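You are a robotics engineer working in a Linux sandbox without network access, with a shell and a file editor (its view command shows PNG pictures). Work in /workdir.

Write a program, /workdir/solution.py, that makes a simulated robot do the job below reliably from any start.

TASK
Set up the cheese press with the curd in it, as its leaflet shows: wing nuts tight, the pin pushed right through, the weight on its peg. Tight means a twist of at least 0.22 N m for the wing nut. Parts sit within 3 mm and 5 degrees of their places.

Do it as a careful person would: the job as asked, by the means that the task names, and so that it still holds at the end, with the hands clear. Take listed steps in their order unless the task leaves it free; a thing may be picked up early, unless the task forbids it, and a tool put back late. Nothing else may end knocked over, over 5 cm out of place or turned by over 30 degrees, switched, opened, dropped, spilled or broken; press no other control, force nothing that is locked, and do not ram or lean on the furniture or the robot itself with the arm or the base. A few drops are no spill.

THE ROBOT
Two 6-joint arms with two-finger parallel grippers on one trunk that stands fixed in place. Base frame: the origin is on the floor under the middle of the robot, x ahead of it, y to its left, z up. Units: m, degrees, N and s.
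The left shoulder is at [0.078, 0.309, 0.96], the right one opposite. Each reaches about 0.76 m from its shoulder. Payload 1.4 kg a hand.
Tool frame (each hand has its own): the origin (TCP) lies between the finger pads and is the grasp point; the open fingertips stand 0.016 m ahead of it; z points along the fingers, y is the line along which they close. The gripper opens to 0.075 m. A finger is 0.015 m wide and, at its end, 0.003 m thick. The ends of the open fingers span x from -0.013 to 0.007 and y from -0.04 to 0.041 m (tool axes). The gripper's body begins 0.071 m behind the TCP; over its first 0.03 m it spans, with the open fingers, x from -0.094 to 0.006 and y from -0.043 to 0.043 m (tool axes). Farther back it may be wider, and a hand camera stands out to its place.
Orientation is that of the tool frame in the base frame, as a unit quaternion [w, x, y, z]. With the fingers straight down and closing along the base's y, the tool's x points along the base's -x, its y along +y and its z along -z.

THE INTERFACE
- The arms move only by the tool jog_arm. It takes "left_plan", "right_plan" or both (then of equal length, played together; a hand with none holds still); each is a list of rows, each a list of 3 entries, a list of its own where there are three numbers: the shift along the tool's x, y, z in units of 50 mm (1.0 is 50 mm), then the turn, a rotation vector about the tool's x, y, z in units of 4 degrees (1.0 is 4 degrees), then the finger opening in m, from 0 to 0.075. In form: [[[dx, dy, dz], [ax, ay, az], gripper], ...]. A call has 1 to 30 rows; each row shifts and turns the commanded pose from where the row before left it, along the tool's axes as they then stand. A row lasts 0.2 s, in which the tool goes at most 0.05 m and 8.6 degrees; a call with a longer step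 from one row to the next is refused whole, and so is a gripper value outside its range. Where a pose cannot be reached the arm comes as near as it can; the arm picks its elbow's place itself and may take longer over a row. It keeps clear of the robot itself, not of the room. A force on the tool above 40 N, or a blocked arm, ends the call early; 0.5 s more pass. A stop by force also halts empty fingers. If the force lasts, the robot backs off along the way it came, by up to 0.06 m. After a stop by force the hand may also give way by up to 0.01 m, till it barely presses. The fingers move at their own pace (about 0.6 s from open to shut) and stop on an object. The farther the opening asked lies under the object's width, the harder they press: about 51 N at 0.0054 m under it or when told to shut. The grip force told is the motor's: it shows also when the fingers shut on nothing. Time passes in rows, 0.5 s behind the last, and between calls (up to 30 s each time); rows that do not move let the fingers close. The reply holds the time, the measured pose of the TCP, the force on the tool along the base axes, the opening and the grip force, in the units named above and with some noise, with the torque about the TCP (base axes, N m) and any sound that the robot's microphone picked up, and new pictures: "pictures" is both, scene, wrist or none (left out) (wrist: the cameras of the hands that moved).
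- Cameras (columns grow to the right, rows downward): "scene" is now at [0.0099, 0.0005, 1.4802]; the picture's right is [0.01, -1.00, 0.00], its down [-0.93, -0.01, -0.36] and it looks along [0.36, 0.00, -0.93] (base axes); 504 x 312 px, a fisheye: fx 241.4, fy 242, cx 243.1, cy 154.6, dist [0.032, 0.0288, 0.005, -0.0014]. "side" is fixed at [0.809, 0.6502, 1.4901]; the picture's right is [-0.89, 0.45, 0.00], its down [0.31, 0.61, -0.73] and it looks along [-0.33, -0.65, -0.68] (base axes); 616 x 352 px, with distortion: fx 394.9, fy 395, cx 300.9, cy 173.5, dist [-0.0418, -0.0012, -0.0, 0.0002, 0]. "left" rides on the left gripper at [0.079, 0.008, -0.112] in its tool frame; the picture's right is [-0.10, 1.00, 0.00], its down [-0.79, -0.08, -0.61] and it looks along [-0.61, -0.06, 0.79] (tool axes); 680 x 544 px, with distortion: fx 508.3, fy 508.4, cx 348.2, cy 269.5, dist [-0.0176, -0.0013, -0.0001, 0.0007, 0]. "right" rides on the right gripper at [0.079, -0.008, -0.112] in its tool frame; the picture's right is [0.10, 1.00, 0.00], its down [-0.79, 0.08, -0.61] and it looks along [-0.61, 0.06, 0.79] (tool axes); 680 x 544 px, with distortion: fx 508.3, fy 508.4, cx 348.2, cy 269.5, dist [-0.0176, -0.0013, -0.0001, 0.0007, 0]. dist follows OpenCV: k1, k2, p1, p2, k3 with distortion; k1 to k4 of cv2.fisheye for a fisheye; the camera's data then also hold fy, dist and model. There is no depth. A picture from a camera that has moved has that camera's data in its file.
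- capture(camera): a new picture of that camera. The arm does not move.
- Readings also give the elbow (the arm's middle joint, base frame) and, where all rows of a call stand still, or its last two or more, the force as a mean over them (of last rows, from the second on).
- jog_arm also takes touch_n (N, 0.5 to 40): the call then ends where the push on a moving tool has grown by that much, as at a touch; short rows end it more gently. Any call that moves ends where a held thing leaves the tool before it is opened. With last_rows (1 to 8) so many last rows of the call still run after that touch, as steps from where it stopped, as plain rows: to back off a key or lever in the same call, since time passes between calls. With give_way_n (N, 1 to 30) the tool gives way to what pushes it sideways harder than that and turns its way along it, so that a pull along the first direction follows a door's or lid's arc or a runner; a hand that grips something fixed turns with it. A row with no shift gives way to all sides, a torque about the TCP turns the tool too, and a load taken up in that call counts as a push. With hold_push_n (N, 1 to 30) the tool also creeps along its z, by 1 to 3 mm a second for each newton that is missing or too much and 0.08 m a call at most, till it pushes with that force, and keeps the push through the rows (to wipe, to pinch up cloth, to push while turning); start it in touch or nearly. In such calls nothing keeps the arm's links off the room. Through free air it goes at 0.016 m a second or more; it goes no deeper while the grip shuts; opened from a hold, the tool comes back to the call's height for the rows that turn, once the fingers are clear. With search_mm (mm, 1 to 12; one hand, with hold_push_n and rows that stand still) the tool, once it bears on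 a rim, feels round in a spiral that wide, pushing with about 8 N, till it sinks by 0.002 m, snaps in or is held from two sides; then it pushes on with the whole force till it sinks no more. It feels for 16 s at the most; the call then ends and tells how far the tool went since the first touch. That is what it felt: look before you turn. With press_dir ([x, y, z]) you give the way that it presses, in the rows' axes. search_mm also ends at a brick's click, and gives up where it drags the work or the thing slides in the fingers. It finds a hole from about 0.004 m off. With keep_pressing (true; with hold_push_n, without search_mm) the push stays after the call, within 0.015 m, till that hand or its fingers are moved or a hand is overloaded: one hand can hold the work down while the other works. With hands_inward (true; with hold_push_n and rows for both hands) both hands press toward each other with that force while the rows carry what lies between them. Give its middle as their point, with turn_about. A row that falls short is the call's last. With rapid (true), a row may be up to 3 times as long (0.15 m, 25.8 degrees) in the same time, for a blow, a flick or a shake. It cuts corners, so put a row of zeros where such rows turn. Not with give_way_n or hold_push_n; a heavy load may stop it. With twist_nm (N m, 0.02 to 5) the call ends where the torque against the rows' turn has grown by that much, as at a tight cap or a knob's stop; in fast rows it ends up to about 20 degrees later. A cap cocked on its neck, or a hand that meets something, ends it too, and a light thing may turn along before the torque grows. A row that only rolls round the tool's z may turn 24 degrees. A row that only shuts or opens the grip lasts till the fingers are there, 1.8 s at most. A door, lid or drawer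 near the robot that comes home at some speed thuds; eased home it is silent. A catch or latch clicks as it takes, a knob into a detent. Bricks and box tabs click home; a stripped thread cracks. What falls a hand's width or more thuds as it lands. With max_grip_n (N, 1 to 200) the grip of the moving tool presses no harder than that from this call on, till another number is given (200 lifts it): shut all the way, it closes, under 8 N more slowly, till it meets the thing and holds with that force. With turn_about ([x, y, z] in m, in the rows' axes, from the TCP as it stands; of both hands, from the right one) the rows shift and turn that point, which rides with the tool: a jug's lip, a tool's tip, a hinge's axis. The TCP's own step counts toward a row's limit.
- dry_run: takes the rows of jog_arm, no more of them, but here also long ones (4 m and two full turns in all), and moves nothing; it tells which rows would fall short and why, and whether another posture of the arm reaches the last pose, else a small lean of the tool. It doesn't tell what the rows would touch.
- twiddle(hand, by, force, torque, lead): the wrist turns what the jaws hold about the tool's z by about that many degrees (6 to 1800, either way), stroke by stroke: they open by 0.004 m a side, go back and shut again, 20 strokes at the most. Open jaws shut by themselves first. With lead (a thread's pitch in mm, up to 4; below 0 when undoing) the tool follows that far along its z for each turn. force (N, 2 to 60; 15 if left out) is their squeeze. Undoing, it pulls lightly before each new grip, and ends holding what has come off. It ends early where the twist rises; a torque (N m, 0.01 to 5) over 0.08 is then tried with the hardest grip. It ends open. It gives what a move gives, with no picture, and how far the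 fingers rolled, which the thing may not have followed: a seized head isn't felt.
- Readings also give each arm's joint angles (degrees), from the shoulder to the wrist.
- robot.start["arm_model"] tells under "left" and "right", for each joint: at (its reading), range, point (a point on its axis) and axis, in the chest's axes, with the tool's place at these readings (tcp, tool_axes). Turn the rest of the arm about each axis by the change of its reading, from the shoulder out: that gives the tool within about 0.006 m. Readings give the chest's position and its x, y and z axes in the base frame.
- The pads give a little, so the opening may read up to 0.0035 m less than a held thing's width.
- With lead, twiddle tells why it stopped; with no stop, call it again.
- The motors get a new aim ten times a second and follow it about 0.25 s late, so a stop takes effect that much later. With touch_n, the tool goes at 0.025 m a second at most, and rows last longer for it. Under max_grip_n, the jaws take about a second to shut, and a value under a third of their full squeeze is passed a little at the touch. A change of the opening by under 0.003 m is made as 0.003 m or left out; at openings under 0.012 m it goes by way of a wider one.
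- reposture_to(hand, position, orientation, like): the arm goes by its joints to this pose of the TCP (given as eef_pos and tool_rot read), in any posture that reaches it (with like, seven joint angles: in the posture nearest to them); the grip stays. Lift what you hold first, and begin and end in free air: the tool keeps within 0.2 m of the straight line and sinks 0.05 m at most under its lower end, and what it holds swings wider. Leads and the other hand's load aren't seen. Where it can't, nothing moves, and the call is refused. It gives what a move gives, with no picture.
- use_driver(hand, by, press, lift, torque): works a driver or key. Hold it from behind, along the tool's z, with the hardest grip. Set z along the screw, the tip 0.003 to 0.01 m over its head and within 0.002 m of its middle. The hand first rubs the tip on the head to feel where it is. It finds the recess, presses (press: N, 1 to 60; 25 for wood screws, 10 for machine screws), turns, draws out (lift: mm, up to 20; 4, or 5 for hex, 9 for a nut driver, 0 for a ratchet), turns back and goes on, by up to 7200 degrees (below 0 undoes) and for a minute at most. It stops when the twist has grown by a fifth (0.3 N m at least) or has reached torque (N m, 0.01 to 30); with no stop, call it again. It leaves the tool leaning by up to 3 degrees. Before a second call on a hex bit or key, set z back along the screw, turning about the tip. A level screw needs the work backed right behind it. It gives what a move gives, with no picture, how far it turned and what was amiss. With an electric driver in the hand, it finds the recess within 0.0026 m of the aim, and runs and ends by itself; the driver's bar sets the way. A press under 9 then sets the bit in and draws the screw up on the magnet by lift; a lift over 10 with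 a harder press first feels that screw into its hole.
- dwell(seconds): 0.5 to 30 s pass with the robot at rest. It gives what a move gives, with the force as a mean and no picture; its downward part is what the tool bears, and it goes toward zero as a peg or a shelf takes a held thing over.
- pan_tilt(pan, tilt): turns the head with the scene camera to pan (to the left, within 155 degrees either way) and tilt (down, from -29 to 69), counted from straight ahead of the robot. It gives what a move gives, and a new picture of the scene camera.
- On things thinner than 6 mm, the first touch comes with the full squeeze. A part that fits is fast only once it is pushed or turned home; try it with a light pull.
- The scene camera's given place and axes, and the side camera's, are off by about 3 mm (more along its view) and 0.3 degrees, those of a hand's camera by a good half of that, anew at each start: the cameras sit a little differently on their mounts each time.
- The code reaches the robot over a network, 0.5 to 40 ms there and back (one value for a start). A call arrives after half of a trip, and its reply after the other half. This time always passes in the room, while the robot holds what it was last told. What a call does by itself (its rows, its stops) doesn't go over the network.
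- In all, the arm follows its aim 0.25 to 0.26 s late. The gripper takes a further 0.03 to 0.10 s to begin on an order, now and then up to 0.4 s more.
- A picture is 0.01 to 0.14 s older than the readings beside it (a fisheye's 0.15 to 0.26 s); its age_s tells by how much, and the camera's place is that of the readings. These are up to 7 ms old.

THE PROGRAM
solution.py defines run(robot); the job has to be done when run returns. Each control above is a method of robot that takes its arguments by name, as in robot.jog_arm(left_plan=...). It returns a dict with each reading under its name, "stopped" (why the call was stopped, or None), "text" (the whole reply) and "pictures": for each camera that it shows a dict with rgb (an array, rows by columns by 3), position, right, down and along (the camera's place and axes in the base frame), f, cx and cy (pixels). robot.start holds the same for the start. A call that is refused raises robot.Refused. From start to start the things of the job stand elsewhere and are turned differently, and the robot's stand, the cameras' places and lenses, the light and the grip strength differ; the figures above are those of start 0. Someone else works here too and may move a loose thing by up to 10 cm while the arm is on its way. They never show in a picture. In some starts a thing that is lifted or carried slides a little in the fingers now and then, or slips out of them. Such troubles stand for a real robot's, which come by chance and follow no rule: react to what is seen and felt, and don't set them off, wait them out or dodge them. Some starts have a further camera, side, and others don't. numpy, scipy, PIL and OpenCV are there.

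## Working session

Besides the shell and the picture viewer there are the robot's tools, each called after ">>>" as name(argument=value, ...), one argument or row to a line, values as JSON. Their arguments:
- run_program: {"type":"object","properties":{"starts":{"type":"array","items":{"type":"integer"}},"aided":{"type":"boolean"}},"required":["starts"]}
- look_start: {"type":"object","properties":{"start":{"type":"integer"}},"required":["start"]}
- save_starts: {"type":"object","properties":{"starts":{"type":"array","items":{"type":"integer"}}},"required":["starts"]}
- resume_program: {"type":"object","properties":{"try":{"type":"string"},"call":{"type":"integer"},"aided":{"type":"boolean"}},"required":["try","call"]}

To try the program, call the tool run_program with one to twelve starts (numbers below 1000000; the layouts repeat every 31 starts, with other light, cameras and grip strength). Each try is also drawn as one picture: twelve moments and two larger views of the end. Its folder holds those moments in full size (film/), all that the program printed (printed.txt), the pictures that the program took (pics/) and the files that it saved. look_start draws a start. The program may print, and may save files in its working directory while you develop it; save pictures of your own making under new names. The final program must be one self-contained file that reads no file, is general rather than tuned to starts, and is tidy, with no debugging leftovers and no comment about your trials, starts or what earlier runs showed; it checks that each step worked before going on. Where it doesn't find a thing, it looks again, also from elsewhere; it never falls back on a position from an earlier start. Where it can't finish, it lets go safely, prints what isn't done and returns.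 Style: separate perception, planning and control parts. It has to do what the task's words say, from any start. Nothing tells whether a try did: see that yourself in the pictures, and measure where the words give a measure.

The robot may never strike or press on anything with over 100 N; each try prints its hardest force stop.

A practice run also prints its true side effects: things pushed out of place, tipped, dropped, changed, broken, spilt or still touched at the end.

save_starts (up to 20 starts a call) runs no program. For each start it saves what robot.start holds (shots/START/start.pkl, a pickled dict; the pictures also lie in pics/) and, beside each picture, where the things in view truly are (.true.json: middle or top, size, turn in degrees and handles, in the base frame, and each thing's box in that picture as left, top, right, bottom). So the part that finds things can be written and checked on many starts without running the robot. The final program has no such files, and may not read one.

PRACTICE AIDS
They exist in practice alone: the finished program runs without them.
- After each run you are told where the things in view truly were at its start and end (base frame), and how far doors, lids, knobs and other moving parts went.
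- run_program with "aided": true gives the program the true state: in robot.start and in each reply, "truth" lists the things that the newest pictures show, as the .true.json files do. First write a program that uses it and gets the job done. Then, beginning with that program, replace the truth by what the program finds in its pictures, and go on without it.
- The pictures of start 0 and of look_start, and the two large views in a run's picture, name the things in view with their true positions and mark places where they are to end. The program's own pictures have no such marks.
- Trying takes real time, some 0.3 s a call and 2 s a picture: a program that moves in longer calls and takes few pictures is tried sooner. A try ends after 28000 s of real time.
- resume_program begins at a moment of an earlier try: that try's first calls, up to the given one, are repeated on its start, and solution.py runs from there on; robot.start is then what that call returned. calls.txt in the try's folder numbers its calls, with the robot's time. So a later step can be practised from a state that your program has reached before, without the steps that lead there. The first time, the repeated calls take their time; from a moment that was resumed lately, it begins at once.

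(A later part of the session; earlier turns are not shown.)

```bash
cd /workdir && W=175 ./lg 073_start162 2660 2830 'anchor|settle' | head -60
```

```text
2660 haul miss [-3.1 0.3 1.5] tip [473.2 -159.6 930.3]
2660 v388 lever fit 0.74/0.83 lift 20.9/22 aside [-2.8 -0.4 0.] tilt 9.4 inhand [0.3 -0.1 -0.1][-0.2 0.8 0.2] base [-0.3 -2.1 0.]
2665 v389 lever fit 0.72/0.81 lift 13.1/22 aside [-1.1 -0.2 0.] tilt 6.0 inhand [0.5 -0.2 -0.3][-0.1 0.7 0.2] base [-0.6 -1.7 0.]
2672 v390 lever fit 0.78/0.81 lift 1.1/22 aside [-0.7 0.2 0.] tilt 0.2 inhand [0.4 -0.1 0.4][-0.1 1.3 -0.1] base [-0.5 -1.5 0.1]
2678 confirm lever True fit 0.83 local [66.8 0.7 36.5]
2680 == CK 14lever call 1373 cpu 667
2694 inspect pin True at [384.2 -370.7 758.2] yaw 78.2 tilt 90.0
2694 plan pin right pinch 2 cost 8.1 tilt 22
2701 v391 catch pin 0.71 moved [-0.4 0. 0.1]
2703 stroke 28 miss [0.6 -0.6 -1.]
2703 v392 catch pin 0.68 moved [0.9 -0.1 0.2]
2706 stroke 0 miss [0.7 0.2 -0.7]
2706 v393 catch pin 0.70 moved [0.6 0.1 0.2]
2706 reach True miss [-0.4 0.3 0.7]
2708 grip right gap 17.4 force 16.1
2711 v394 catch pin 0.67 moved [1.7 0.3 -2.]
2715 v395 catch pin 0.61 moved [0.1 -0.4 0.3]
2720 v396 pin fit 0.59/0.55 lift 52.4/37 aside [0.2 0. 0.] tilt 0.2 inhand [0.4 0.5 0.7][0. -0.6 -0.3] base [-0.2 -0.3 -0.1]
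2729 v397 pin fit 0.56/0.57 lift 52.4/37 aside [0.5 0. -0.2] tilt 0.5 inhand [0.3 0.5 0.5][0.3 -0.1 -0.4] base [-0.1 -0.4 -0.1]
2729 cross v397 pin fit 0.56/0.57 angle 60 from [0.5 -52.4 -0.2] to [0.5 -52.4 -0.2] tool [0.5 -0.4 0.3]
2735 stroke 18 miss [-1.6 0.9 0.]
2735 v398 pin fit 0.59/0.60 lift 46.8/37 aside [-0.6 0. -0.6] tilt 1.2 inhand [-0.1 -0. 0.1][0.2 0.1 0.] base [-0.2 -1.1 -0.]
2743 stroke 14 miss [-0.2 -0.5 -0.6]
2743 v399 pin fit 0.57/0.58 lift 44.1/37 aside [-0.6 0. -0.2] tilt 1.0 inhand [-0.1 0.1 0.2][0.1 -0.1 0.1] base [0. -1.1 -0.]
2751 stroke 0 miss [1.4 -5. 0.]
2751 v400 pin fit 0.58/0.53 lift 36.0/37 aside [0. 0. -0.4] tilt 1.7 inhand [0.1 0. -0.1][0.1 0.6 0.1] base [0. -1. 0.1]
2764 v401 catch pin 0.49 moved [-0. 0. -0.]
2764 v402 pin fit 0.46/0.45 lift 32.5/37 aside [0.2 0. -0.3] tilt 1.5 inhand [0.1 0.3 -0.1][0. 0.1 -0.1] base [-0.7 -0.5 0.1]
2781 v403 pin fit 0.56/0.56 lift 31.1/37 aside [0.2 0. -1.] tilt 2.0 inhand [2.3 -0.2 1.8][-0.1 -1.2 0.1] base [-0.6 -0.3 -0.]
2781 !! While pushing through the pin: the right arm does not reach <checks>install>insert_pin>start_pin>wriggle>twist_pin>wriggle_rows>reaching>.
2791 v404 catch pin 0.56 moved [-1.3 2. 0.1]
2791 v405 catch pin 0.57 moved [-0.1 0.4 -0.1]
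2791 v406 pin fit 0.57 lift 30.0/37 aside [0.1 0. -1.] tilt 2.2 inhand [1.3 -0.2 2.5][0. -1.5 -0.] base [-1.9 0.9 0.2]
2791 NOTE jog_arm stopped in row 6 (right hand): the held thing left the tool
2811 v407 catch base 0.79 moved [-13.5 -10.3 0.]
2811 inspect base True at [433.5 -186.1 817.6] yaw 15.7 tilt 0.1
2820 stroke 16 miss [0.8 0.4 -0.]
2820 v408 pin fit 0.07 moved [0.6 1.2 2.6]
2823 stroke 0 miss [0.8 -0.4 0.6]
```

```bash
cd /workdir && for s in 156 158 159 161 162 181 184 185; do echo == $s; awk '/CK 14/{f=1} f' runs/073_start$s/log.txt | grep 'plan pin\|grip\|!!' | cut -c1-70 | tr -s ' ' | tr '\n' '|' | cut -c1-900; echo; done; ls runs/070_start124 | head -5
```

```text
== 156
2395 plan pin right pinch 5 cost 24.6 tilt 1 -> stage|2437 grip right gap 5.0 force 17.3|2466 plan pin left pinch 2 cost 15.3 tilt 45|2522 grip left gap 17.4 force 15.3|2607 grip right gap 7.4 force 10.3|2752 grip right gap 6.7 force 33.6|3099 grip right gap 43.5 force 42.1|

== 158
3221 plan pin right pinch 1 cost 5.1 tilt 1|3242 grip right gap 17.4 force 17.6|3292 !! While pushing through the pin: the right arm does not reach <c|3340 plan pin right pinch 1 cost 4.7 tilt 0|3355 grip right gap 17.4 force 13.4|3409 !! While pushing through the pin: the right arm does not reach <c|3457 plan pin right pinch 2 cost 7.3 tilt 14|3471 grip right gap 17.4 force 13.8|3520 !! While pushing through the pin: the right arm does not reach <c|3569 plan pin right pinch 2 cost 7.5 tilt 15|3583 grip right gap 17.4 force 15.5|3648 !! While pushing through the pin: a move was stopped: out of reac|3695 plan pin right pinch 2 cost 9.3 tilt 15|3711 grip right gap 17.4 force 14.3|3754 !! While pushing through the pin: the right arm does not reach <c|

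== 159
2573 plan pin right pinch 2 cost 17.4 tilt 1 -> stage|2614 grip right gap 17.3 force 15.6|2637 plan pin left pinch 2 cost 11.1 tilt 30|2695 grip left gap 17.4 force 15.3|2795 grip right gap 7.3 force 6.5|2999 grip right gap 43.3 force 45.4|

== 161
3029 plan pin right pinch 3 cost 19.6 tilt 0 -> stage|3071 grip right gap 54.5 force 15.6|3095 plan pin right pinch 2 cost 8.6 tilt 22|3120 grip right gap 17.4 force 15.2|3164 !! While pushing through the pin: the right arm does not reach <c|3421 !! While pushing through the pin: the pin is not to be seen <chec|3674 !! While pushing through the pin: the pin is not to be seen <chec|3887 !! While pushing through the pin: the pin is not to be seen <chec|4168 !! While pushing through the pin: the pin is not to be seen <chec|

== 162
2694 plan pin right pinch 2 cost 8.1 tilt 22|2708 grip right gap 17.4 force 16.1|2781 !! While pushing through the pin: the right arm does not reach <c|3051 !! While pushing through the pin: the pin is not to be seen <chec|3281 !! While pushing through the pin: the pin is not to be seen <chec|3503 !! While pushing through the pin: the pin is not to be seen <chec|3763 !! While pushing through the pin: the pin is not to be seen <chec|

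== 181
2621 plan pin right pinch 2 cost 16.7 tilt 0 -> stage|2678 grip right gap 17.4 force 15.0|2714 plan pin left pinch 2 cost 7.8 tilt 15|2730 grip left gap 17.4 force 15.1|2778 !! While pushing through the pin: the left arm does not reach <ch|2831 plan pin left pinch 2 cost 7.7 tilt 15|2850 grip left gap 17.4 force 15.5|2907 !! While pushing through the pin: the left arm does not reach <ch|3020 plan pin left pinch 3 cost 14.9 tilt 0 -> stage|3063 grip left gap 54.2 force 15.6|3089 plan pin left pinch 2 cost 6.8 tilt 23|3103 grip left gap 17.4 force 15.7|3155 !! While pushing through the pin: the left arm does not reach <ch|3207 plan pin left pinch 2 cost 7.4 tilt 15|3229 grip left gap 17.4 force 15.2|3319 grip right gap 6.5 force 40.2|3383 grip left gap 15.5 force 15.6|3402 grip right gap 7.1 force 11.3|3655 grip right gap 43.4 force 44.6|3757 grip right gap 43.7 force 44.5|

== 184
3613 plan pin right pinch 3 cost 25.3 tilt 30 -> stage|3649 grip right gap 54.3 force 14.7|3684 plan pin left pinch 2 cost 7.4 tilt 15|3706 grip left gap 17.4 force 14.3|3771 !! While pushing through the pin: the left arm does not reach <ch|4002 !! While pushing through the pin: the pin is not to be seen <chec|4226 !! While pushing through the pin: the pin is not to be seen <chec|4434 !! While pushing through the pin: the pin is not to be seen <chec|4648 !! While pushing through the pin: the pin is not to be seen <chec|

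== 185
2835 plan pin right pinch 3 cost 14.9 tilt 2 -> stage|2867 grip right gap 54.4 force 15.2|2892 plan pin right pinch 2 cost 7.4 tilt 14|2909 grip right gap 17.5 force 16.4|2913 !! While pushing through the pin: a move was stopped: stopped in |3007 plan pin right pinch 2 cost 14.9 tilt 0 -> stage|3051 grip right gap 17.5 force 16.6|3060 !! While pushing through the pin: the pin is not in the hand as i|3085 plan pin right pinch 4 cost 15.9 tilt 2 -> stage|3116 grip right gap 5.1 force 18.3|3140 plan pin right pinch 2 cost 9.9 tilt 15|3175 grip right gap 17.4 force 17.1|3277 grip left gap 6.7 force 39.3|3516 grip right gap 43.7 force 46.8|3653 grip left gap 43.5 force 45.5|3716 grip left gap 43.0 force 45.8|
```

```bash
cd /workdir && export OMP_NUM_THREADS=1 OPENBLAS_NUM_THREADS=1; cat > tmp/t26.py <<'EOF'
import sys,re; sys.path[:0]=['/workdir/dev']
from cks import *
for s in sys.argv[1:]:
    out=[]
    for l in open(f'/workdir/runs/073_start{s}/log.txt'):
        m=re.search(r'v(\d+) pin fit (\S+) lift (\S+)/',l)
        if m and float(m[3])<40:
            sc,views,free,seen,_=undump(f'/workdir/runs/073_start{s}/v{m[1]}.pkl'); t=free[-1]
            if t.parent in HANDS: out.append(f'v{m[1]} {m[2]} L{m[3]} g{views[-1].postures[t.parent].gap/MM:.1f}')
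        if '!!' in l and 'pin' in l: out.append('!!')
    print(s,' | '.join(out[:16]))
EOF
python tmp/t26.py 162 158 161 184 181 156 159 185; S=330 python dev/hv.py 073_start162 400:30 402:30 403:30 406:30
```

```text
162 v400 0.58/0.53 L36.0 g17.4 | v402 0.46/0.45 L32.5 g17.2 | v403 0.56/0.56 L31.1 g15.1 | !! | v406 0.57 L30.0 g15.1 | !! | !! | !! | !!
158 v460 0.57/0.56 L36.0 g17.4 | v461 0.51/0.52 L32.2 g15.3 | !! | v475 0.56/0.56 L36.1 g17.4 | v476 0.47/0.54 L32.3 g15.3 | !! | v489 0.57/0.46 L36.1 g17.4 | v491 0.52/0.46 L32.3 g15.0 | !! | v494 0.49 L33.2 g15.0 | v508 0.56/0.44 L35.4 g17.4 | v509 0.60/0.40 L32.2 g15.3 | !! | v524 0.53/0.50 L36.1 g17.4 | v526 0.52/0.43 L33.5 g15.3 | !!
161 v471 0.52/0.58 L35.7 g17.4 | v472 0.51/0.66 L29.7 g15.1 | !! | v475 0.63 L29.1 g15.1 | !! | !! | !! | !!
184 v489 0.58/0.53 L36.0 g17.4 | v490 0.57/0.43 L33.0 g17.4 | v491 0.58/0.53 L31.1 g15.2 | !! | v494 0.64 L29.7 g15.2 | !! | !! | !! | !!
181 v377 0.58/0.42 L35.8 g17.4 | v378 0.52/0.43 L33.0 g15.2 | !! | v381 0.59 L31.3 g15.2 | v394 0.53/0.47 L35.9 g17.4 | v395 0.50/0.48 L33.7 g15.5 | !! | v398 0.59 L30.5 g15.5 | v417 0.55/0.50 L35.6 g17.4 | v419 0.57/0.58 L32.8 g14.9 | !! | v422 0.67 L31.1 g14.9 | v435 0.60/0.48 L35.8 g17.4 | v436 0.59/0.49 L32.6 g17.4 | v437 0.53/0.36 L30.4 g17.4 | v438 0.50/0.47 L28.5 g15.2
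156 v377 0.51/0.69 L35.3 g17.4 | v379 0.57/0.67 L31.8 g17.3 | v381 0.53/0.64 L29.5 g15.0 | v388 0.54/0.00 L26.9 g15.0 | v390 0.55/0.00 L23.9 g15.0 | v391 0.52/0.62 L27.6 g15.0 | v392 0.47/0.62 L27.6 g15.0 | v393 0.55/0.64 L27.5 g15.0 | v394 0.45/0.61 L26.5 g15.0 | v395 0.48/0.62 L25.8 g15.0 | v396 0.48/0.60 L25.2 g15.0 | v397 0.46/0.67 L25.2 g15.0 | v398 0.50/0.65 L25.2 g15.0 | v405 0.52/0.00 L23.6 g15.0 | v406 0.53/0.64 L24.7 g15.0 | v407 0.53/0.62 L24.8 g15.0
159 v370 0.61/0.46 L34.1 g17.3 | v371 0.52/0.52 L29.8 g17.3 | v372 0.60/0.57 L28.3 g17.1 | v379 0.63/0.00 L20.1 g15.0 | v380 0.52/0.52 L24.4 g14.9 | v381 0.51/0.51 L24.3 g14.9 | v382 0.59/0.00 L16.7 g15.0 | v383 0.59/0.00 L14.3 g15.0 | v384 0.59/0.00 L12.7 g14.9 | v385 0.57/0.00 L10.4 g14.9
185 !! | !! | v425 0.54/0.63 L37.3 g17.4 | v428 0.53/0.60 L35.4 g17.4 | v429 0.54/0.58 L32.0 g17.4 | v430 0.46/0.57 L29.2 g17.4 | v435 0.00/0.56 L27.2 g17.4 | v436 0.00/0.52 L24.5 g17.4 | v437 0.53/0.52 L24.9 g17.4 | v438 0.49/0.51 L24.7 g17.4 | v439 0.54/0.51 L22.5 g17.4 | v440 0.53/0.50 L20.1 g17.4 | v441 0.52/0.47 L17.9 g17.4 | v442 0.46/0.49 L15.5 g17.4 | v443 0.52/0.48 L12.8 g17.4 | v444 0.51/0.52 L10.3 g17.4
```

View /workdir/tmp/a.png

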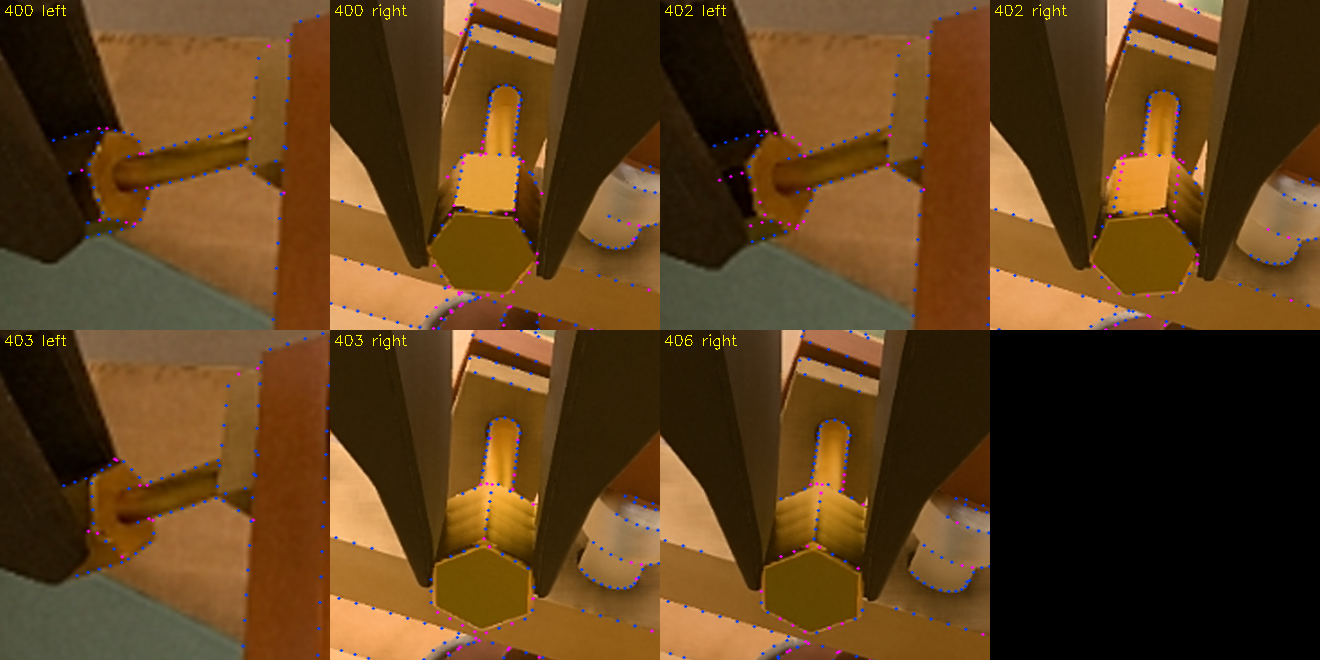

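```bash
cd /workdir && W=150 ./lg 073_start175 500 720 'anchor' | head -42; echo; W=200 ./lg 073_start158 1690 1765 'anchor|catch' | head -20; grep 'plan nut\|peer' runs/073_start158/log.txt; echo; W=200 ./lg 073_start181 2130 2260 'anchor' | head -20
```

```text
504 v60 catch pillar 0.80 moved [-0.5 -0.5 -0.3]
506 stroke 28 miss [-1.1 -1.4 -0.6]
506 v61 catch pillar 0.80 moved [-0.2 0.1 -0.1]
508 stroke 0 miss [-0.1 -0.7 -0.1]
508 v62 catch pillar 0.78 moved [1. 0.4 -0.]
508 reach True miss [0.7 -0.5 -0.3]
511 grip left gap 24.7 force 20.3
513 v63 catch pillar 0.79 moved [-0.4 0.1 0.2]
516 v64 catch pillar 0.69 moved [-0.1 0. 0.1]
521 v65 pillar fit 0.66/0.42 lift 144.6/127 aside [1. -0.7 0.] tilt 1.1 inhand [0.6 0.2 -1.7][-0.2 0. 0.1] base [-0. 0.9 0.1]
527 v66 pillar fit 0.68/0.68 lift 144.4/127 aside [1.3 -0.3 0.] tilt 0.9 inhand [0.2 0.2 -1.2][-0.2 0.2 0.1] base [-0.7 0.1 0.1]
527 cross v66 pillar fit 0.68/0.68 angle 55 from [1.3 -0.3 144.4] to [1.2 -0.3 144.4] tool [0.2 -0.5 0.]
531 stroke 12 miss [1.8 0. 1.6]
531 v67 pillar fit 0.69/0.71 lift 140.0/127 aside [0.1 3.3 0.] tilt 1.2 inhand [0.2 0.2 -1.2][-0.2 0.2 0.1] base [-1.5 -1.6 -0.2]
535 stroke 8 miss [-0.2 0.9 -0.5]
535 v68 pillar fit 0.71/0.70 lift 133.6/127 aside [-0.9 0.1 0.] tilt 1.1 inhand [-0. 0.2 -0.8][-0.2 0.3 0.1] base [-1.3 -1.7 -0.2]
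538 stroke 0 miss [-0.6 -0. 0.7]
541 scrub
541 v69 pillar fit 0.72/0.66 lift 124.8/127 aside [1.3 0.1 0.] tilt 0.3 inhand [-0.2 0.2 -0.6][-0.1 0.3 0.] base [-1.5 -2.1 -0.2]
545 v70 pillar fit 0.69/0.67 lift 121.1/127 aside [-0.4 0.7 0.] tilt 0.6 inhand [-0.1 0.2 -0.7][-0.2 0.2 0.1] base [-1.5 -2.3 -0.3]
552 v71 pillar fit 0.68/0.76 lift 67.0/127 aside [0.7 0.2 0.] tilt 1.0 inhand [0.1 0.2 -1.][-0.1 -0.5 0.] base [-0.6 -1.7 -0.2]
560 v72 pillar fit 0.61/0.65 lift 11.7/127 aside [0.7 0.7 0.] tilt 0.8 inhand [0.1 0.1 -1.][-0.4 -0.5 0.2] base [-0.5 -1.2 -0.1]
565 v73 pillar fit 0.60/0.65 lift 3.4/127 aside [0.8 0.6 0.] tilt 0.8 inhand [0.3 0.2 -1.2][-0.4 -0.4 0.2] base [-0.4 -0.9 -0.1]
570 v74 pillar fit 0.61/0.65 lift 1.2/127 aside [0.7 0.5 0.] tilt 0.6 inhand [0.2 0.2 -1.1][-0.3 -0.5 0.2] base [-0.5 -1. -0.]
576 confirm pillar True fit 0.73 local [-123.5 0.3 27.8]
578 == CK 8pillar call 347 cpu 153
592 inspect pillar True at [737.9 244.5 754.] yaw -10.0 tilt 89.8
592 plan pillar left pinch 2 cost 11.4 tilt 45 -> stage
626 v75 catch pillar 0.68 moved [4.1 0.7 -2.3]
629 stroke 28 miss [0.8 -0.7 7.5]
629 v76 catch pillar 0.59 moved [0.6 0.1 0.2]
632 stroke 28 miss [0.7 0.3 -0.1]
632 v77 catch pillar 0.62 moved [-3.9 0. 0.9]
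634 stroke 28 miss [0.8 -0.8 -0.6]
634 v78 catch pillar 0.62 moved [2.5 -0.1 -0.4]
637 stroke 0 miss [0.2 0.5 1.6]
637 v79 catch pillar 0.65 moved [-3.4 0.3 0.6]
637 reach True miss [-3.3 0.2 1.9]
639 grip left gap 24.5 force 20.9
642 v80 catch pillar 0.68 moved [1. 0.5 -1.2]
647 NOTE jog_arm heard: thud, thud | stopped in row 1 (left hand): the held thing left the tool
649 !! While fitting the pillar: a move was stopped: stopped in row 1 (left hand): the held thing left the tool; the commanded pose is now the measure

1692 grip right gap 16.2 force 16.5
1692 NOTE jog_arm stopped in row 23 (right hand): the torque grew by the amount asked [-0.13, -0.18, 0.1]
1699 wind True read 0.05 q6 -34.0
1700 grip right gap 15.9 force 59.8
1701 NOTE jog_arm stopped in row 5 (right hand): the torque grew by the amount asked [0.13, -0.05, 0.06]
1704 wind True read 0.08 q6 -33.4
1709 screw True angle 185 gap -1.25
1713 == CK 11nut call 821 cpu 427
1723 inspect nut True at [453.7 -219.2 758.9] yaw 11.1 tilt 0.0
1723 plan nut right pinch 5 cost 8.7 tilt 37
1732 stroke 28 miss [0.4 0.2 0.2]
1734 stroke 0 miss [1. -0.1 -0.1]
1734 reach True miss [-0.5 -0.7 0.1]
1737 grip right gap 15.9 force 21.2
1747 v224 nut fit 0.57/0.56 lift 30.3/12 aside [-1.1 -1.3 0.] tilt 0.7 inhand [0.2 0.1 -0.4][-0.8 0.8 1.1] base [-0.3 0.9 -0.4]
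1752 v225 nut fit 0.51/0.56 lift 30.3/12 aside [-0.9 -1.6 0.] tilt 0.8 inhand [-0.1 0.2 0.3][-0.6 0.8 0.9] base [-0.6 2.1 -0.6]
1752 cross v225 nut fit 0.51/0.56 angle 40 from [-0.9 -1.6 30.3] to [-1.2 -1.3 30.5] tool [0.3 -0.5 0.1]
1757 stroke 12 miss [-0.6 0.1 -6.4]
1757 v226 nut fit 0.49/0.63 lift 16.3/12 aside [-0. 0.5 0.] tilt 1.8 inhand [0.7 0.2 0.1][-0.5 -2.8 1.1] base [0.8 1.1 -0.6]
1760 stroke 8 miss [-0.2 1.4 -0.5]
676 peer [0.3 0.2 1.4 1.3]
1091 plan nut right pinch 0 cost 3.2 tilt 0
1723 plan nut right pinch 5 cost 8.7 tilt 37
1804 plan nut right pinch 5 cost 8.5 tilt 38
1886 plan nut right pinch 5 cost 8.9 tilt 37
1970 plan nut right pinch 5 cost 8.7 tilt 38
2071 plan nut right pinch 5 cost 8.8 tilt 37

2132 v292 catch nut 0.58 moved [-0.1 0.1 0.5]
2137 stroke 28 miss [1.2 0.3 -2.1]
2137 v293 catch nut 0.56 moved [-0.1 0.1 -0.]
2141 stroke 0 miss [0.8 -0.6 0.4]
2141 v294 catch nut 0.63 moved [-0. -0.1 0.1]
2141 reach True miss [0. -1. -0.3]
2144 grip right gap 16.1 force 16.5
2144 NOTE jog_arm stopped in row 11 (right hand): the torque grew by the amount asked [-0.02, 0.04, -0.01]
2149 wind True read 0.06 q6 -0.5
2150 grip right gap 16.1 force 56.1
2151 NOTE jog_arm stopped in row 4 (right hand): the torque grew by the amount asked [0.14, 0.06, 0.08]
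2153 wind True read 0.04 q6 -0.5
2157 v295 catch nut 0.57 moved [0.5 0.1 -0.7]
2157 screw True angle 142 gap -2.03
2161 == CK 12nut call 1079 cpu 580
2171 inspect plunger True at [387.3 248. 779.7] yaw 0.1 tilt 0.6
2171 plan plunger right pinch 0 cost 2.1 tilt 44
2183 v296 catch plunger 0.61 moved [2.1 1.5 -0.6]
2186 stroke 28 miss [-1.8 -0.7 1.3]
2186 v297 catch plunger 0.50 moved [-3.2 -1.4 -2.9]
```

```bash
cd /workdir && awk '/CK 13/{f=1} f' runs/073_start183/log.txt | grep -v anchor | tr -s ' ' | cut -c1-150 | head -50; echo;  awk '/CK 13/{f=1} /CK 14/{f=0} f' runs/073_start184/log.txt | grep 'plan\|rake\|!!\|inspect lever\|reach\|grip' | tr -s ' ' | cut -c1-130
```

```text
2189 == CK 13plunger call 1117 cpu 553
2199 inspect lever True at [ 695.3 -299.3 747. ] yaw 88.2 tilt 90.0
2199 plan lever right pinch 51 cost 54.5 tilt 24 -> stage
2231 v298 catch lever 0.80 moved [-1.5 0.7 -0.4]
2233 stroke 28 miss [ 1.9 -0.2 1.4]
2233 v299 catch lever 0.81 moved [-1.4 -0.9 -0.2]
2236 stroke 28 miss [-1.5 -0.6 -0.3]
2236 v300 catch lever 0.78 moved [1.8 0.5 0.3]
2238 stroke 0 miss [-0.2 -1.9 3.3]
2247 settle [-0.1 -0. 1.8]
2247 v301 catch lever 0.68 moved [ 0.8 0.4 -0.5]
2247 reach True miss [-1. -1.7 -1.9]
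2249 grip right gap 0.0 force 19.3
2257 !! While fitting the lever: the lever is not in the hand as it should be <fetch>pick>.
2267 inspect base True at [383.3 -10.6 817.5] yaw 105.5 tilt 0.0
2279 v302 catch lever 0.63 moved [-2.1 0.7 3.5]
2279 inspect lever True at [ 703.9 -299.1 761.3] yaw 88.9 tilt 25.4
2279 plan lever right pinch 41 cost 18.8 tilt 50 -> stage
2304 v303 catch lever 0.64 moved [-7.3 -4.3 -5.9]
2308 stroke 28 miss [1.7 3.3 6.5]
2308 v304 catch lever 0.72 moved [0.9 1.5 0.5]
2311 stroke 28 miss [-0.2 -0.2 -1.2]
2311 v305 catch lever 0.75 moved [ 0.3 1.8 -0.5]
2314 stroke 28 miss [ 0.2 0.5 -1. ]
2314 v306 catch lever 0.62 moved [-0.7 -2.8 -3.4]
2318 stroke 28 miss [ 0.2 -1.1 3.7]
2318 v307 catch lever 0.63 moved [-13.3 2.8 0.4]
2318 reach False miss [-15. -6.5 -18.1]
2329 v308 catch lever 0.65 moved [-3.7 -1.9 2.1]
2329 inspect lever True at [ 701.9 -301.4 760. ] yaw 88.4 tilt 41.0
2329 plan lever right pinch 54 cost 29.4 tilt 36 -> stage
2361 v309 catch lever 0.49 moved [ 2.3 -1.8 -0.2]
2366 stroke 28 miss [-0.5 1.6 0.2]
2366 v310 catch lever 0.70 moved [-3.9 -0.4 5.2]
2370 stroke 28 miss [-1.2 -1. 0.9]
2370 v311 catch lever 0.60 moved [ 0.9 -0.5 5. ]
2374 stroke 28 miss [-0.3 0. -0.3]
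2374 v312 catch lever 0.65 moved [-0. -0. 0.2]
2374 !! While fitting the lever: the right arm does not reach <fetch>pick>reach_for>stroke>reaching>.
2385 inspect base True at [383.6 -10.3 817.5] yaw 105.4 tilt 0.0
2395 v313 catch lever 0.84 moved [-0. 1.9 0. ]
2395 inspect lever True at [ 715.8 -301.6 747. ] yaw 87.6 tilt 90.0
2395 plan NONE
2395 rake lever right cost 46.8 at [94.7 10.8 41. ] way [-39.6 -5.4 0. ] q [ 3. 73.2 59.2 -1.5 86.3 87. ] tilt 50
2428 v314 catch lever 0.83 moved [-6.1 0.9 0.7]
2430 stroke 28 miss [ 0.9 -1.9 2.6]
2430 v315 catch lever 0.75 moved [ 0.2 1.1 -0.6]
2433 stroke 28 miss [ 0.1 -0.5 -0.1]
2433 v316 catch lever 0.79 moved [-0.1 -0.5 0.5]
2435 stroke 0 miss [0.9 0.1 3.5]

2362 inspect lever True at [ 729.3 -276.6 764.6] yaw 83.6 tilt 18.0
2362 plan lever right pinch 41 cost 19.8 tilt 57 -> stage
2400 reach False miss [ 0.2 6.9 -34.9]
2411 inspect lever True at [ 738.3 -278.4 747. ] yaw 85.8 tilt 90.0
2411 plan lever right pinch 18 cost 34.1 tilt 53 -> stage
2468 reach True miss [-1.6 -0.6 -0.3]
2471 grip right gap 0.0 force 38.6
2479 !! While fitting the lever: the lever is not in the hand as it should be <fetch>pick>.
2502 inspect lever True at [ 755.1 -280.2 747. ] yaw 85.2 tilt 90.0
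2502 plan NONE
2502 rake lever right cost 34.5 at [94.9 10.8 40.9] way [-79.1 -12.3 0. ] q [ 13.6 86.5 46.2 -16.2 94.1 -87.6] tilt 65
2581 reach True miss [ 0.7 -1. 1.8]
2603 inspect lever True at [ 736.8 -280.7 747. ] yaw 120.2 tilt 90.0
2603 plan lever right pinch 83 cost 53.8 tilt 28 -> stage
2603 rake lever right cost 9.8 at [80.2 15. 24.8] way [-79.2 -11.3 0. ] q [ 13.1 67.5 63.2 10.8 92.9 -85.9] tilt 40
2667 reach True miss [ 0. -0.1 -0.1]
2690 inspect lever True at [ 731.6 -278.5 747.6] yaw 120.9 tilt 89.5
2690 plan lever right pinch 83 cost 48.8 tilt 28 -> stage
2690 rake lever right cost 9.3 at [80.2 15. 24.8] way [-79.2 -11.6 0. ] q [ 13.4 66. 66.2 9.4 93. -85.9] tilt 40
2732 reach True miss [-0.6 -0. 0.8]
2754 inspect lever True at [ 688.7 -254.9 747.3] yaw 153.4 tilt 90.1
2754 plan lever right pinch 85 cost 35.1 tilt 26 -> stage
2793 reach True miss [ 0.2 -0.7 0.7]
2795 grip right gap 21.1 force 39.6
2819 inspect lever True at [ 608.9 -123.6 747.4] yaw -139.5 tilt 90.1
2819 plan lever right pinch 41 cost 21.3 tilt 23 -> stage
2868 !! While fitting the lever: the fingers do not get round the lever <fetch>pick>reach_for>.
2894 inspect lever True at [ 609.4 -125.5 748.3] yaw -139.6 tilt 90.7
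2894 plan lever right pinch 42 cost 22.1 tilt 28 -> stage
2928 reach True miss [-0.9 0.7 0.2]
2930 grip right gap 6.6 force 41.4
2937 !! While fitting the lever: a move was stopped: stopped in row 5 (right hand): the held thing left the tool; the commanded po
2984 inspect lever False at [ 615.6 -420.3 770.2] yaw 63.7 tilt 18.0
2999 inspect lever False at [ 615.6 -420.3 770.2] yaw 63.7 tilt 18.0
3072 inspect lever True at [ 612.3 -165.2 747.1] yaw -153.4 tilt 90.0
3072 plan lever right pinch 41 cost 17.3 tilt 23 -> stage
3141 reach True miss [-1.2 -1.3 -2.5]
3143 grip right gap 6.6 force 42.0
3172 inspect lever True at [ 505.9 -423.1 769. ] yaw 143.7 tilt 0.0
3172 plan lever right pinch 1 cost 1.7 tilt 8
3223 reach True miss [-0.8 0.1 1.2]
3225 grip right gap 13.2 force 32.1
3473 !! While fitting the lever: the lever does not go into its place <insert>.
3515 inspect lever True at [ 514.3 -406.7 769.1] yaw 158.2 tilt 0.0
3515 plan lever right pinch 1 cost 1.6 tilt 8
3543 reach True miss [0.9 0.4 1.5]
3545 grip right gap 13.2 force 32.6
```

```bash
cd /workdir && export OMP_NUM_THREADS=1 OPENBLAS_NUM_THREADS=1; cat src/15_chain.py | sed -n 1,98p; cat > tmp/t27.py <<'EOF'
import sys,re; sys.path[:0]=['/workdir/dev']
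from cks import *
for s,n,h in ((158,226,'right'),(181,297,'right'),(181,296,'right'),(183,312,'right'),(162,403,'right'),(175,80,'left')):
    sc,views,free,seen,_=undump(f'/workdir/runs/073_start{s}/v{n:03d}.pkl'); p=views[-1].postures[h]
    print(s,n,p.joints()/DEG,'spare %.1f'%(p.limb.chain.spare(p.joints())/DEG),'offs',p.limb.offsets.value/DEG, 'tilt %.1f'%(angle_between(free[-1].pose(views[-1].postures)[:3,2],Z)/DEG))
print(p.limb.chain.limits.T/DEG)
EOF
python tmp/t27.py; grep -B12 -m1 '!!' runs/073_start161/log.txt | cut -c1-150; awk '$2>636 && $2<652' runs/073_start175/calls.txt | cut -c1-200;  W=200 ./lg 073_start158 650 790 'anchor|stroke' | head -30
```

```text
class Chain:
    """Kinematics of one arm: a swivel, three parallel joints, a sideways joint and a roll.

    stand tells how the whole arm is displaced from where the robot reckons it to be.
    """

    JOINTS = [0, 1, 3, 4, 5, 6]

    def __init__(self, start, hand, stand=pose_of):
        self.stand = stand
        model, chest = start["arm_model"][hand], np.array(start["chest position"])
        self.rest = np.array(model["at"])[self.JOINTS] * DEG
        self.limits = np.array(model["range"])[self.JOINTS] * DEG
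        self.points = np.array(model["point"])[self.JOINTS] + chest
        self.axes = unit(np.array(model["axis"])[self.JOINTS])
        self.rest_pose = pose_of(Rotation.from_matrix(np.array(model["tool_axes"]).T).as_matrix(), model["tcp"] + chest)
        self.foot = self.points[0]
        wrist = self.points[4] + self.axes[4] * ((self.points[5] - self.points[4]) @ self.axes[4])
        self.wrist_in_tool = carry(inverse(self.rest_pose), wrist)
        self.outward = np.cross(self.axes[1], Z)
        self.bends = np.array([self.flat(p, self.outward) for p in (*self.points[1:4], wrist)])

    def flat(self, point, outward):
        """A point of the arm's plane as a complex number: outward + i * up."""
        return np.sum((point - self.foot) * outward, axis=-1) + 1j * point[..., 2]

    def links(self, joints):
        """How each link has moved from its rest pose."""
        moves = turn(self.axes * (joints - self.rest)[..., None], self.points)
        moves[..., 0, :, :] = self.stand() @ moves[..., 0, :, :]
        for i in range(1, 6):
            moves[..., i, :, :] = moves[..., i - 1, :, :] @ moves[..., i, :, :]
        return moves

    def tool(self, joints):
        return self.links(joints)[..., 5, :, :] @ self.rest_pose

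    def screws(self, joints):
        """Columns of the tool's twist (shift at the origin, turn) for each joint."""
        links = self.links(joints)
        axes, points = (links[:, :3, :3] @ self.axes[..., None])[..., 0], carry(links, self.points[:, None])[:, 0]
        return np.hstack([np.cross(points, axes), axes]).T

    def solve(self, poses):
        """Joint angles for tool poses, elbow up; NaN where out of reach. Limits are not applied."""
        def signed(a, b, axis):
            return np.arctan2(np.sum(np.cross(a, b) * axis, axis=-1), np.sum(a * b, axis=-1))

        poses = inverse(self.stand()) @ poses
        wrist = carry(poses, self.wrist_in_tool)
        outward = unit((wrist - self.foot) * [1, 1, 0])
        swivel = signed(self.outward, outward, self.axes[0])
        left = rotation(-swivel[..., None] * self.axes[0]) @ poses[..., :3, :3] @ self.rest_pose[:3, :3].T
        roll_axis, pitch_axis, side_axis = left @ self.axes[5], self.axes[3], self.axes[4]
        side = angle_between(roll_axis, pitch_axis) - angle_between(self.axes[5], pitch_axis)
        side = side * np.sign(np.cross(pitch_axis, self.axes[5]) @ side_axis)
        sideways = rotation(side[..., None] * side_axis)
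        pitch = signed(np.cross(pitch_axis, sideways @ self.axes[5]), np.cross(pitch_axis, roll_axis), pitch_axis)
        rolled = np.swapaxes(rotation(pitch[..., None] * pitch_axis) @ sideways, -1, -2) @ left
        roll = signed(side_axis, rolled @ side_axis, self.axes[5])
        upper, fore, last = np.diff(self.bends)
        span = self.flat(wrist, outward) - last * np.exp(-1j * pitch) - self.bends[0]
        cosine = (abs(upper) ** 2 + abs(span) ** 2 - abs(fore) ** 2) / (2 * abs(upper) * abs(span))
        elbow = abs(upper) * np.exp(1j * (np.angle(span) + np.arccos(np.clip(cosine, -1, 1))))
        first, second = np.angle(upper / elbow), np.angle(fore / (span - elbow))
        joints = self.rest + np.stack([swivel, first, second - first, pitch - second, side, roll], axis=-1)
        joints = (joints + np.pi) % (2 * np.pi) - np.pi
        return np.where((np.abs(cosine) < 1)[..., None], joints, np.nan)

    def balls(self, joints):
        """Centres and radii of balls that cover the forearm and the wrist."""
        elbow, pitch = self.points[2:4]
        wrist = carry(self.rest_pose, self.wrist_in_tool)
        cover = [(2, elbow + (pitch - elbow) * t, 0.045) for t in np.linspace(0, 1, 6)]
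        motor = self.axes[4] * np.sign(self.axes[4] @ self.outward)
        cover += [(3, wrist + motor * 0.06, 0.045), (3, (wrist + pitch) / 2 + motor * 0.04, 0.04)]
        links = self.links(joints)
        centres = [carry(links[..., link, :, :], centre) for link, centre, _ in cover]
        return np.stack(centres, axis=-2), np.array([radius for _, _, radius in cover])

    def knots(self, joints):
        """The same with balls that cover the hand and its camera."""
        centres, radii = self.balls(joints)
        on_hand = carry(self.tool(joints), HAND_BALLS[:, :3])
        return np.concatenate([centres, on_hand], axis=-2), np.r_[radii, HAND_BALLS[:, 3]]

    def apart(self, joints, other, other_joints):
        """The gap to another arm, by posture of this arm and of that one."""
        (own, radii), (others, other_radii) = self.knots(joints), other.knots(other_joints)
        gaps = cdist(own.reshape(-1, 3), others.reshape(-1, 3)).reshape(own.shape[:2] + others.shape[:2])
        return np.min(gaps - radii[:, None, None] - other_radii, axis=(1, 3))

    def spare(self, joints):
        """The least angle left to a joint's end; the elbow stays bent."""
        room = np.minimum(joints - self.limits[:, 0], self.limits[:, 1] - joints).min(axis=-1)
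        return np.nan_to_num(np.minimum(room, joints[..., 2] - 24 * DEG), nan=-np.pi)

158 226 [ 48.6  50.3  49.8  49.4 108.4  28.3] spare 25.8 offs [-0.4 -0.1 -0.3  1.7 -1.4 -0.8] tilt 1.7
181 297 [56.8 55.4 68.3 11.1 85.5 -2.6] spare 44.3 offs [ 0.5  0.  -0.4 -2.5  1.9  0.2] tilt 15.2
181 296 [58.1 52.5 70.3 14.1 88.  -1.7] spare 46.3 offs [ 0.5  0.  -0.4 -2.5  1.9  0.2] tilt 0.6
183 312 [  4.9  72.9  36.3  48.6  93.6 -83.2] spare 12.3 offs [-0.5  0.5 -0.3 -0.3 -1.6  0.6] tilt 56.0
162 403 [   3.4    6.8  111.6   54.3   64.1 -105.2] spare 12.8 offs [-0.2 -0.1 -0.4  0.3 -0.4 -1.5] tilt 91.7
175 80 [ 5.4 68.8 48.4 19.9 92.5  3.2] spare 24.4 offs [-0.3 -0.3 -0.3 -2.3 -0.5  0.8] tilt 88.5
[[-148.  -88.    2.  -88.    2. -118.]
 [ 173.  118.  175.   88.  178.  118.]]
1088   v137 nut fit 0.40/0.60 lift 23.4/12 aside [-2.3  0.3  0. ] tilt 2.8 inhand [ 1.5 -0.3  0.9][ 0.6 -2.7  0.6] base [-0.5 -1.2  0.2]
1093     stroke 8 miss [0.4 0.3 0.3]
1093   v138 nut fit 0.40/0.58 lift 18.8/12 aside [-1.1 -1.6  0. ] tilt 1.4 inhand [ 1.3 -0.3  1.1][ 0.6 -2.4  0.7] base [-0.2 -0.7  0.1]
1098     stroke 0 miss [ 0.3 -1.2  0.7]
1100     scrub
1100   v139 nut fit 0.43/0.57 lift 8.8/12 aside [ 0.1 -0.3  0. ] tilt 4.8 inhand [ 2.4 -0.1  0.9][ 1.4 -7.   0.9] base [ 0.5 -1.4  0.2]
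1106   v140 nut fit 0.49/0.64 lift 11.8/12 aside [4.5 2.4 0. ] tilt 9.8 inhand [-0.5 -0.3  0.9][0.5 4.6 1.3] base [ 0.1 -1.   0.3]
1112   v141 nut fit 0.49/0.65 lift 27.1/12 aside [5.7 3.5 0. ] tilt 8.9 inhand [-0.1 -0.4  0.3][0.6 4.3 1.1] base [ 0.3 -1.   0.2]
1112   cross v141 nut fit 0.49/0.65 angle 35 from [ 5.7  3.5 27.1] to [ 5.9  3.7 26.9] tool [-0.4  0.9 -0.2]
1118     stroke 12 miss [ 0.3 -2.2  0.8]
1118   v142 catch nut 0.64 moved [-0.6 -2.2  0.6]
1118   v143 nut fit 0.53/0.63 lift 23.9/12 aside [0.8 2.  0. ] tilt 32.2 inhand [0.1 0.  0.1][-0.2 -0.4 -0.2] base [-0.1 -1.5  0.1]
1118 !! While tightening the nut: the right arm does not reach <install>insert>enter>stroke>reaching>.
363 637.1 s jog_arm
364 637.1 s capture
365 639.4 s jog_arm
366 641.5 s jog_arm
367 641.6 s capture
368 647.2 s jog_arm
369 648.7 s jog_arm
370 649.4 s reposture_to
371 649.4 s capture
653 v80 curd fit 0.44/0.51 lift 63.0/49 aside [-0.6 -0.5 0.] tilt 1.1 inhand [0.4 -0.1 -0.][-0.4 -1.5 -0.] base [-0.5 -0.9 0.3]
658 v81 catch curd 0.40 moved [0.1 0. -0.1]
658 v82 curd fit 0.39/0.34 lift 29.9/49 aside [0.4 -0.5 0.] tilt 1.0 inhand [1. 0. 0.2][-0.8 -2.5 0.] base [-0.2 -1.5 0.2]
666 confirm curd True fit 0.54 local [-0.1 -1.9 2.6]
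666 round curd right width 0.0 cost 0.1 tilt 15
676 v83 catch curd 0.60 moved [-0.3 -0.1 0.]
676 peer [0.3 0.2 1.4 1.3]
679 == CK 6curd call 345 cpu 206
691 inspect follower True at [460.4 280.6 763.] yaw -0.1 tilt 0.0
691 plan follower left pinch 0 cost 0.1 tilt 7
697 v84 catch follower 0.72 moved [-0.7 0.1 0.4]
700 v85 catch follower 0.68 moved [0.1 -0.2 -0.3]
703 v86 catch follower 0.70 moved [-0.2 -0.3 -0.7]
703 reach True miss [0.1 0.4 0.1]
706 grip left gap 26.7 force 19.6
708 v87 catch follower 0.62 moved [1.6 -0.2 0.6]
712 v88 catch follower 0.64 moved [-0. 0.1 0.1]
717 v89 follower fit 0.55/0.55 lift 22.3/9 aside [2.2 -1.1 0.] tilt 0.3 inhand [0.2 -0.1 -0.9][0.1 0.1 0.] base [-1.3 1.5 0.7]
721 v90 follower fit 0.55/0.49 lift 22.4/9 aside [2.1 -1.1 0.] tilt 0.3 inhand [0.2 -0.2 -0.9][-0.1 0.1 0.1] base [-1.2 0.6 0.6]
721 cross v90 follower fit 0.55/0.49 angle 29 from [2.1 -1.1 22.4] to [2. -1.2 22.5] tool [1.1 -0.7 -0.2]
726 v91 follower fit 0.52/0.47 lift 20.0/9 aside [1.1 0.7 0.] tilt 2.4 inhand [0.3 -0.1 -1.1][-0. 0.1 0.] base [-0.1 -0.5 0.7]
731 v92 follower fit 0.59/0.48 lift 16.8/9 aside [0.5 0.7 0.] tilt 2.1 inhand [0.2 -0.1 -0.9][0.1 0.3 -0.] base [-0.2 -0.5 0.7]
735 v93 follower fit 0.67/0.47 lift -0.8/9 aside [-0.7 -0.8 0.] tilt 0.1 inhand [0.2 0. -0.3][0.1 0.1 -0.] base [-0.2 -0.7 0.8]
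741 confirm follower True fit 0.69 local [-0.2 -1.1 42.5]
743 == CK 7follower call 386 cpu 224
758 inspect pillar True at [516.7 428.9 796.] yaw 0.0 tilt 0.0
758 plan pillar left pinch 0 cost 0.4 tilt 23
763 v94 catch pillar 0.81 moved [1.4 0.6 -0.6]
765 v95 catch pillar 0.80 moved [0.4 0. -0.1]
775 settle [-0.5 -0.1 1.3]
```

```bash
cd /workdir; export OMP_NUM_THREADS=1 OPENBLAS_NUM_THREADS=1; grep -B3 '!! While tight' runs/073_start158/log.txt | grep -v '!!\|stroke' | cut -c1-150; S=260 N=6 python dev/hv.py 073_start158 226:28 227:28 073_start161 141:28 143:28 073_start181 296:45 297:45
```

```text
1757   v226 nut fit 0.49/0.63 lift 16.3/12 aside [-0.   0.5  0. ] tilt 1.8 inhand [0.7 0.2 0.1][-0.5 -2.8  1.1] base [ 0.8  1.1 -0.6]
1760   v227 nut fit 0.55/0.68 lift 18.2/12 aside [1.6 0.4 0. ] tilt 3.5 inhand [1.6 0.2 0. ][-0.7 -7.2  1.2] base [ 0.5  1.2 -0.4]
--
1834   v236 nut fit 0.59/0.62 lift 15.7/12 aside [ 2.9 -0.1  0. ] tilt 23.0 inhand [-0.1 -0.   0.3][-0.2 -0.6 -0.4] base [ 1.7 -0.1  0.2]
1841   v237 nut fit 0.59/0.58 lift 15.7/12 aside [3.3 0.1 0. ] tilt 24.6 inhand [ 0.7  0.3 -0.3][ 0.7 -2.1  0.2] base [ 0.5 -1.3  0. ]
1841   cross v237 nut fit 0.59/0.58 angle 64 from [ 3.3  0.1 15.7] to [ 2.8 -0.1 15.8] tool [-0.3  0.9  0.1]
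--
1927   v247 nut fit 0.49/0.58 lift 10.0/12 aside [0.4 0.6 0. ] tilt 2.3 inhand [ 0.7 -0.1 -0. ][-1.6 -4.1 -0.5] base [ 0.9 -1.  -0.3]
1931   v248 nut fit 0.48/0.57 lift 11.7/12 aside [ 0.2 -0.2  0. ] tilt 6.1 inhand [ 2.4  0.4 -0.2][ -0.2 -12.1  -0.4] base [ 1.  -0.6 -0.2]
--
2022     scrub
2022   v262 nut fit 0.48/0.59 lift 7.2/12 aside [ 0.1 -0.1  0. ] tilt 6.6 inhand [ 2.2 -0.  -0.6][ -1.9 -10.    1. ] base [-0.6 -0.1 -0.1]
```

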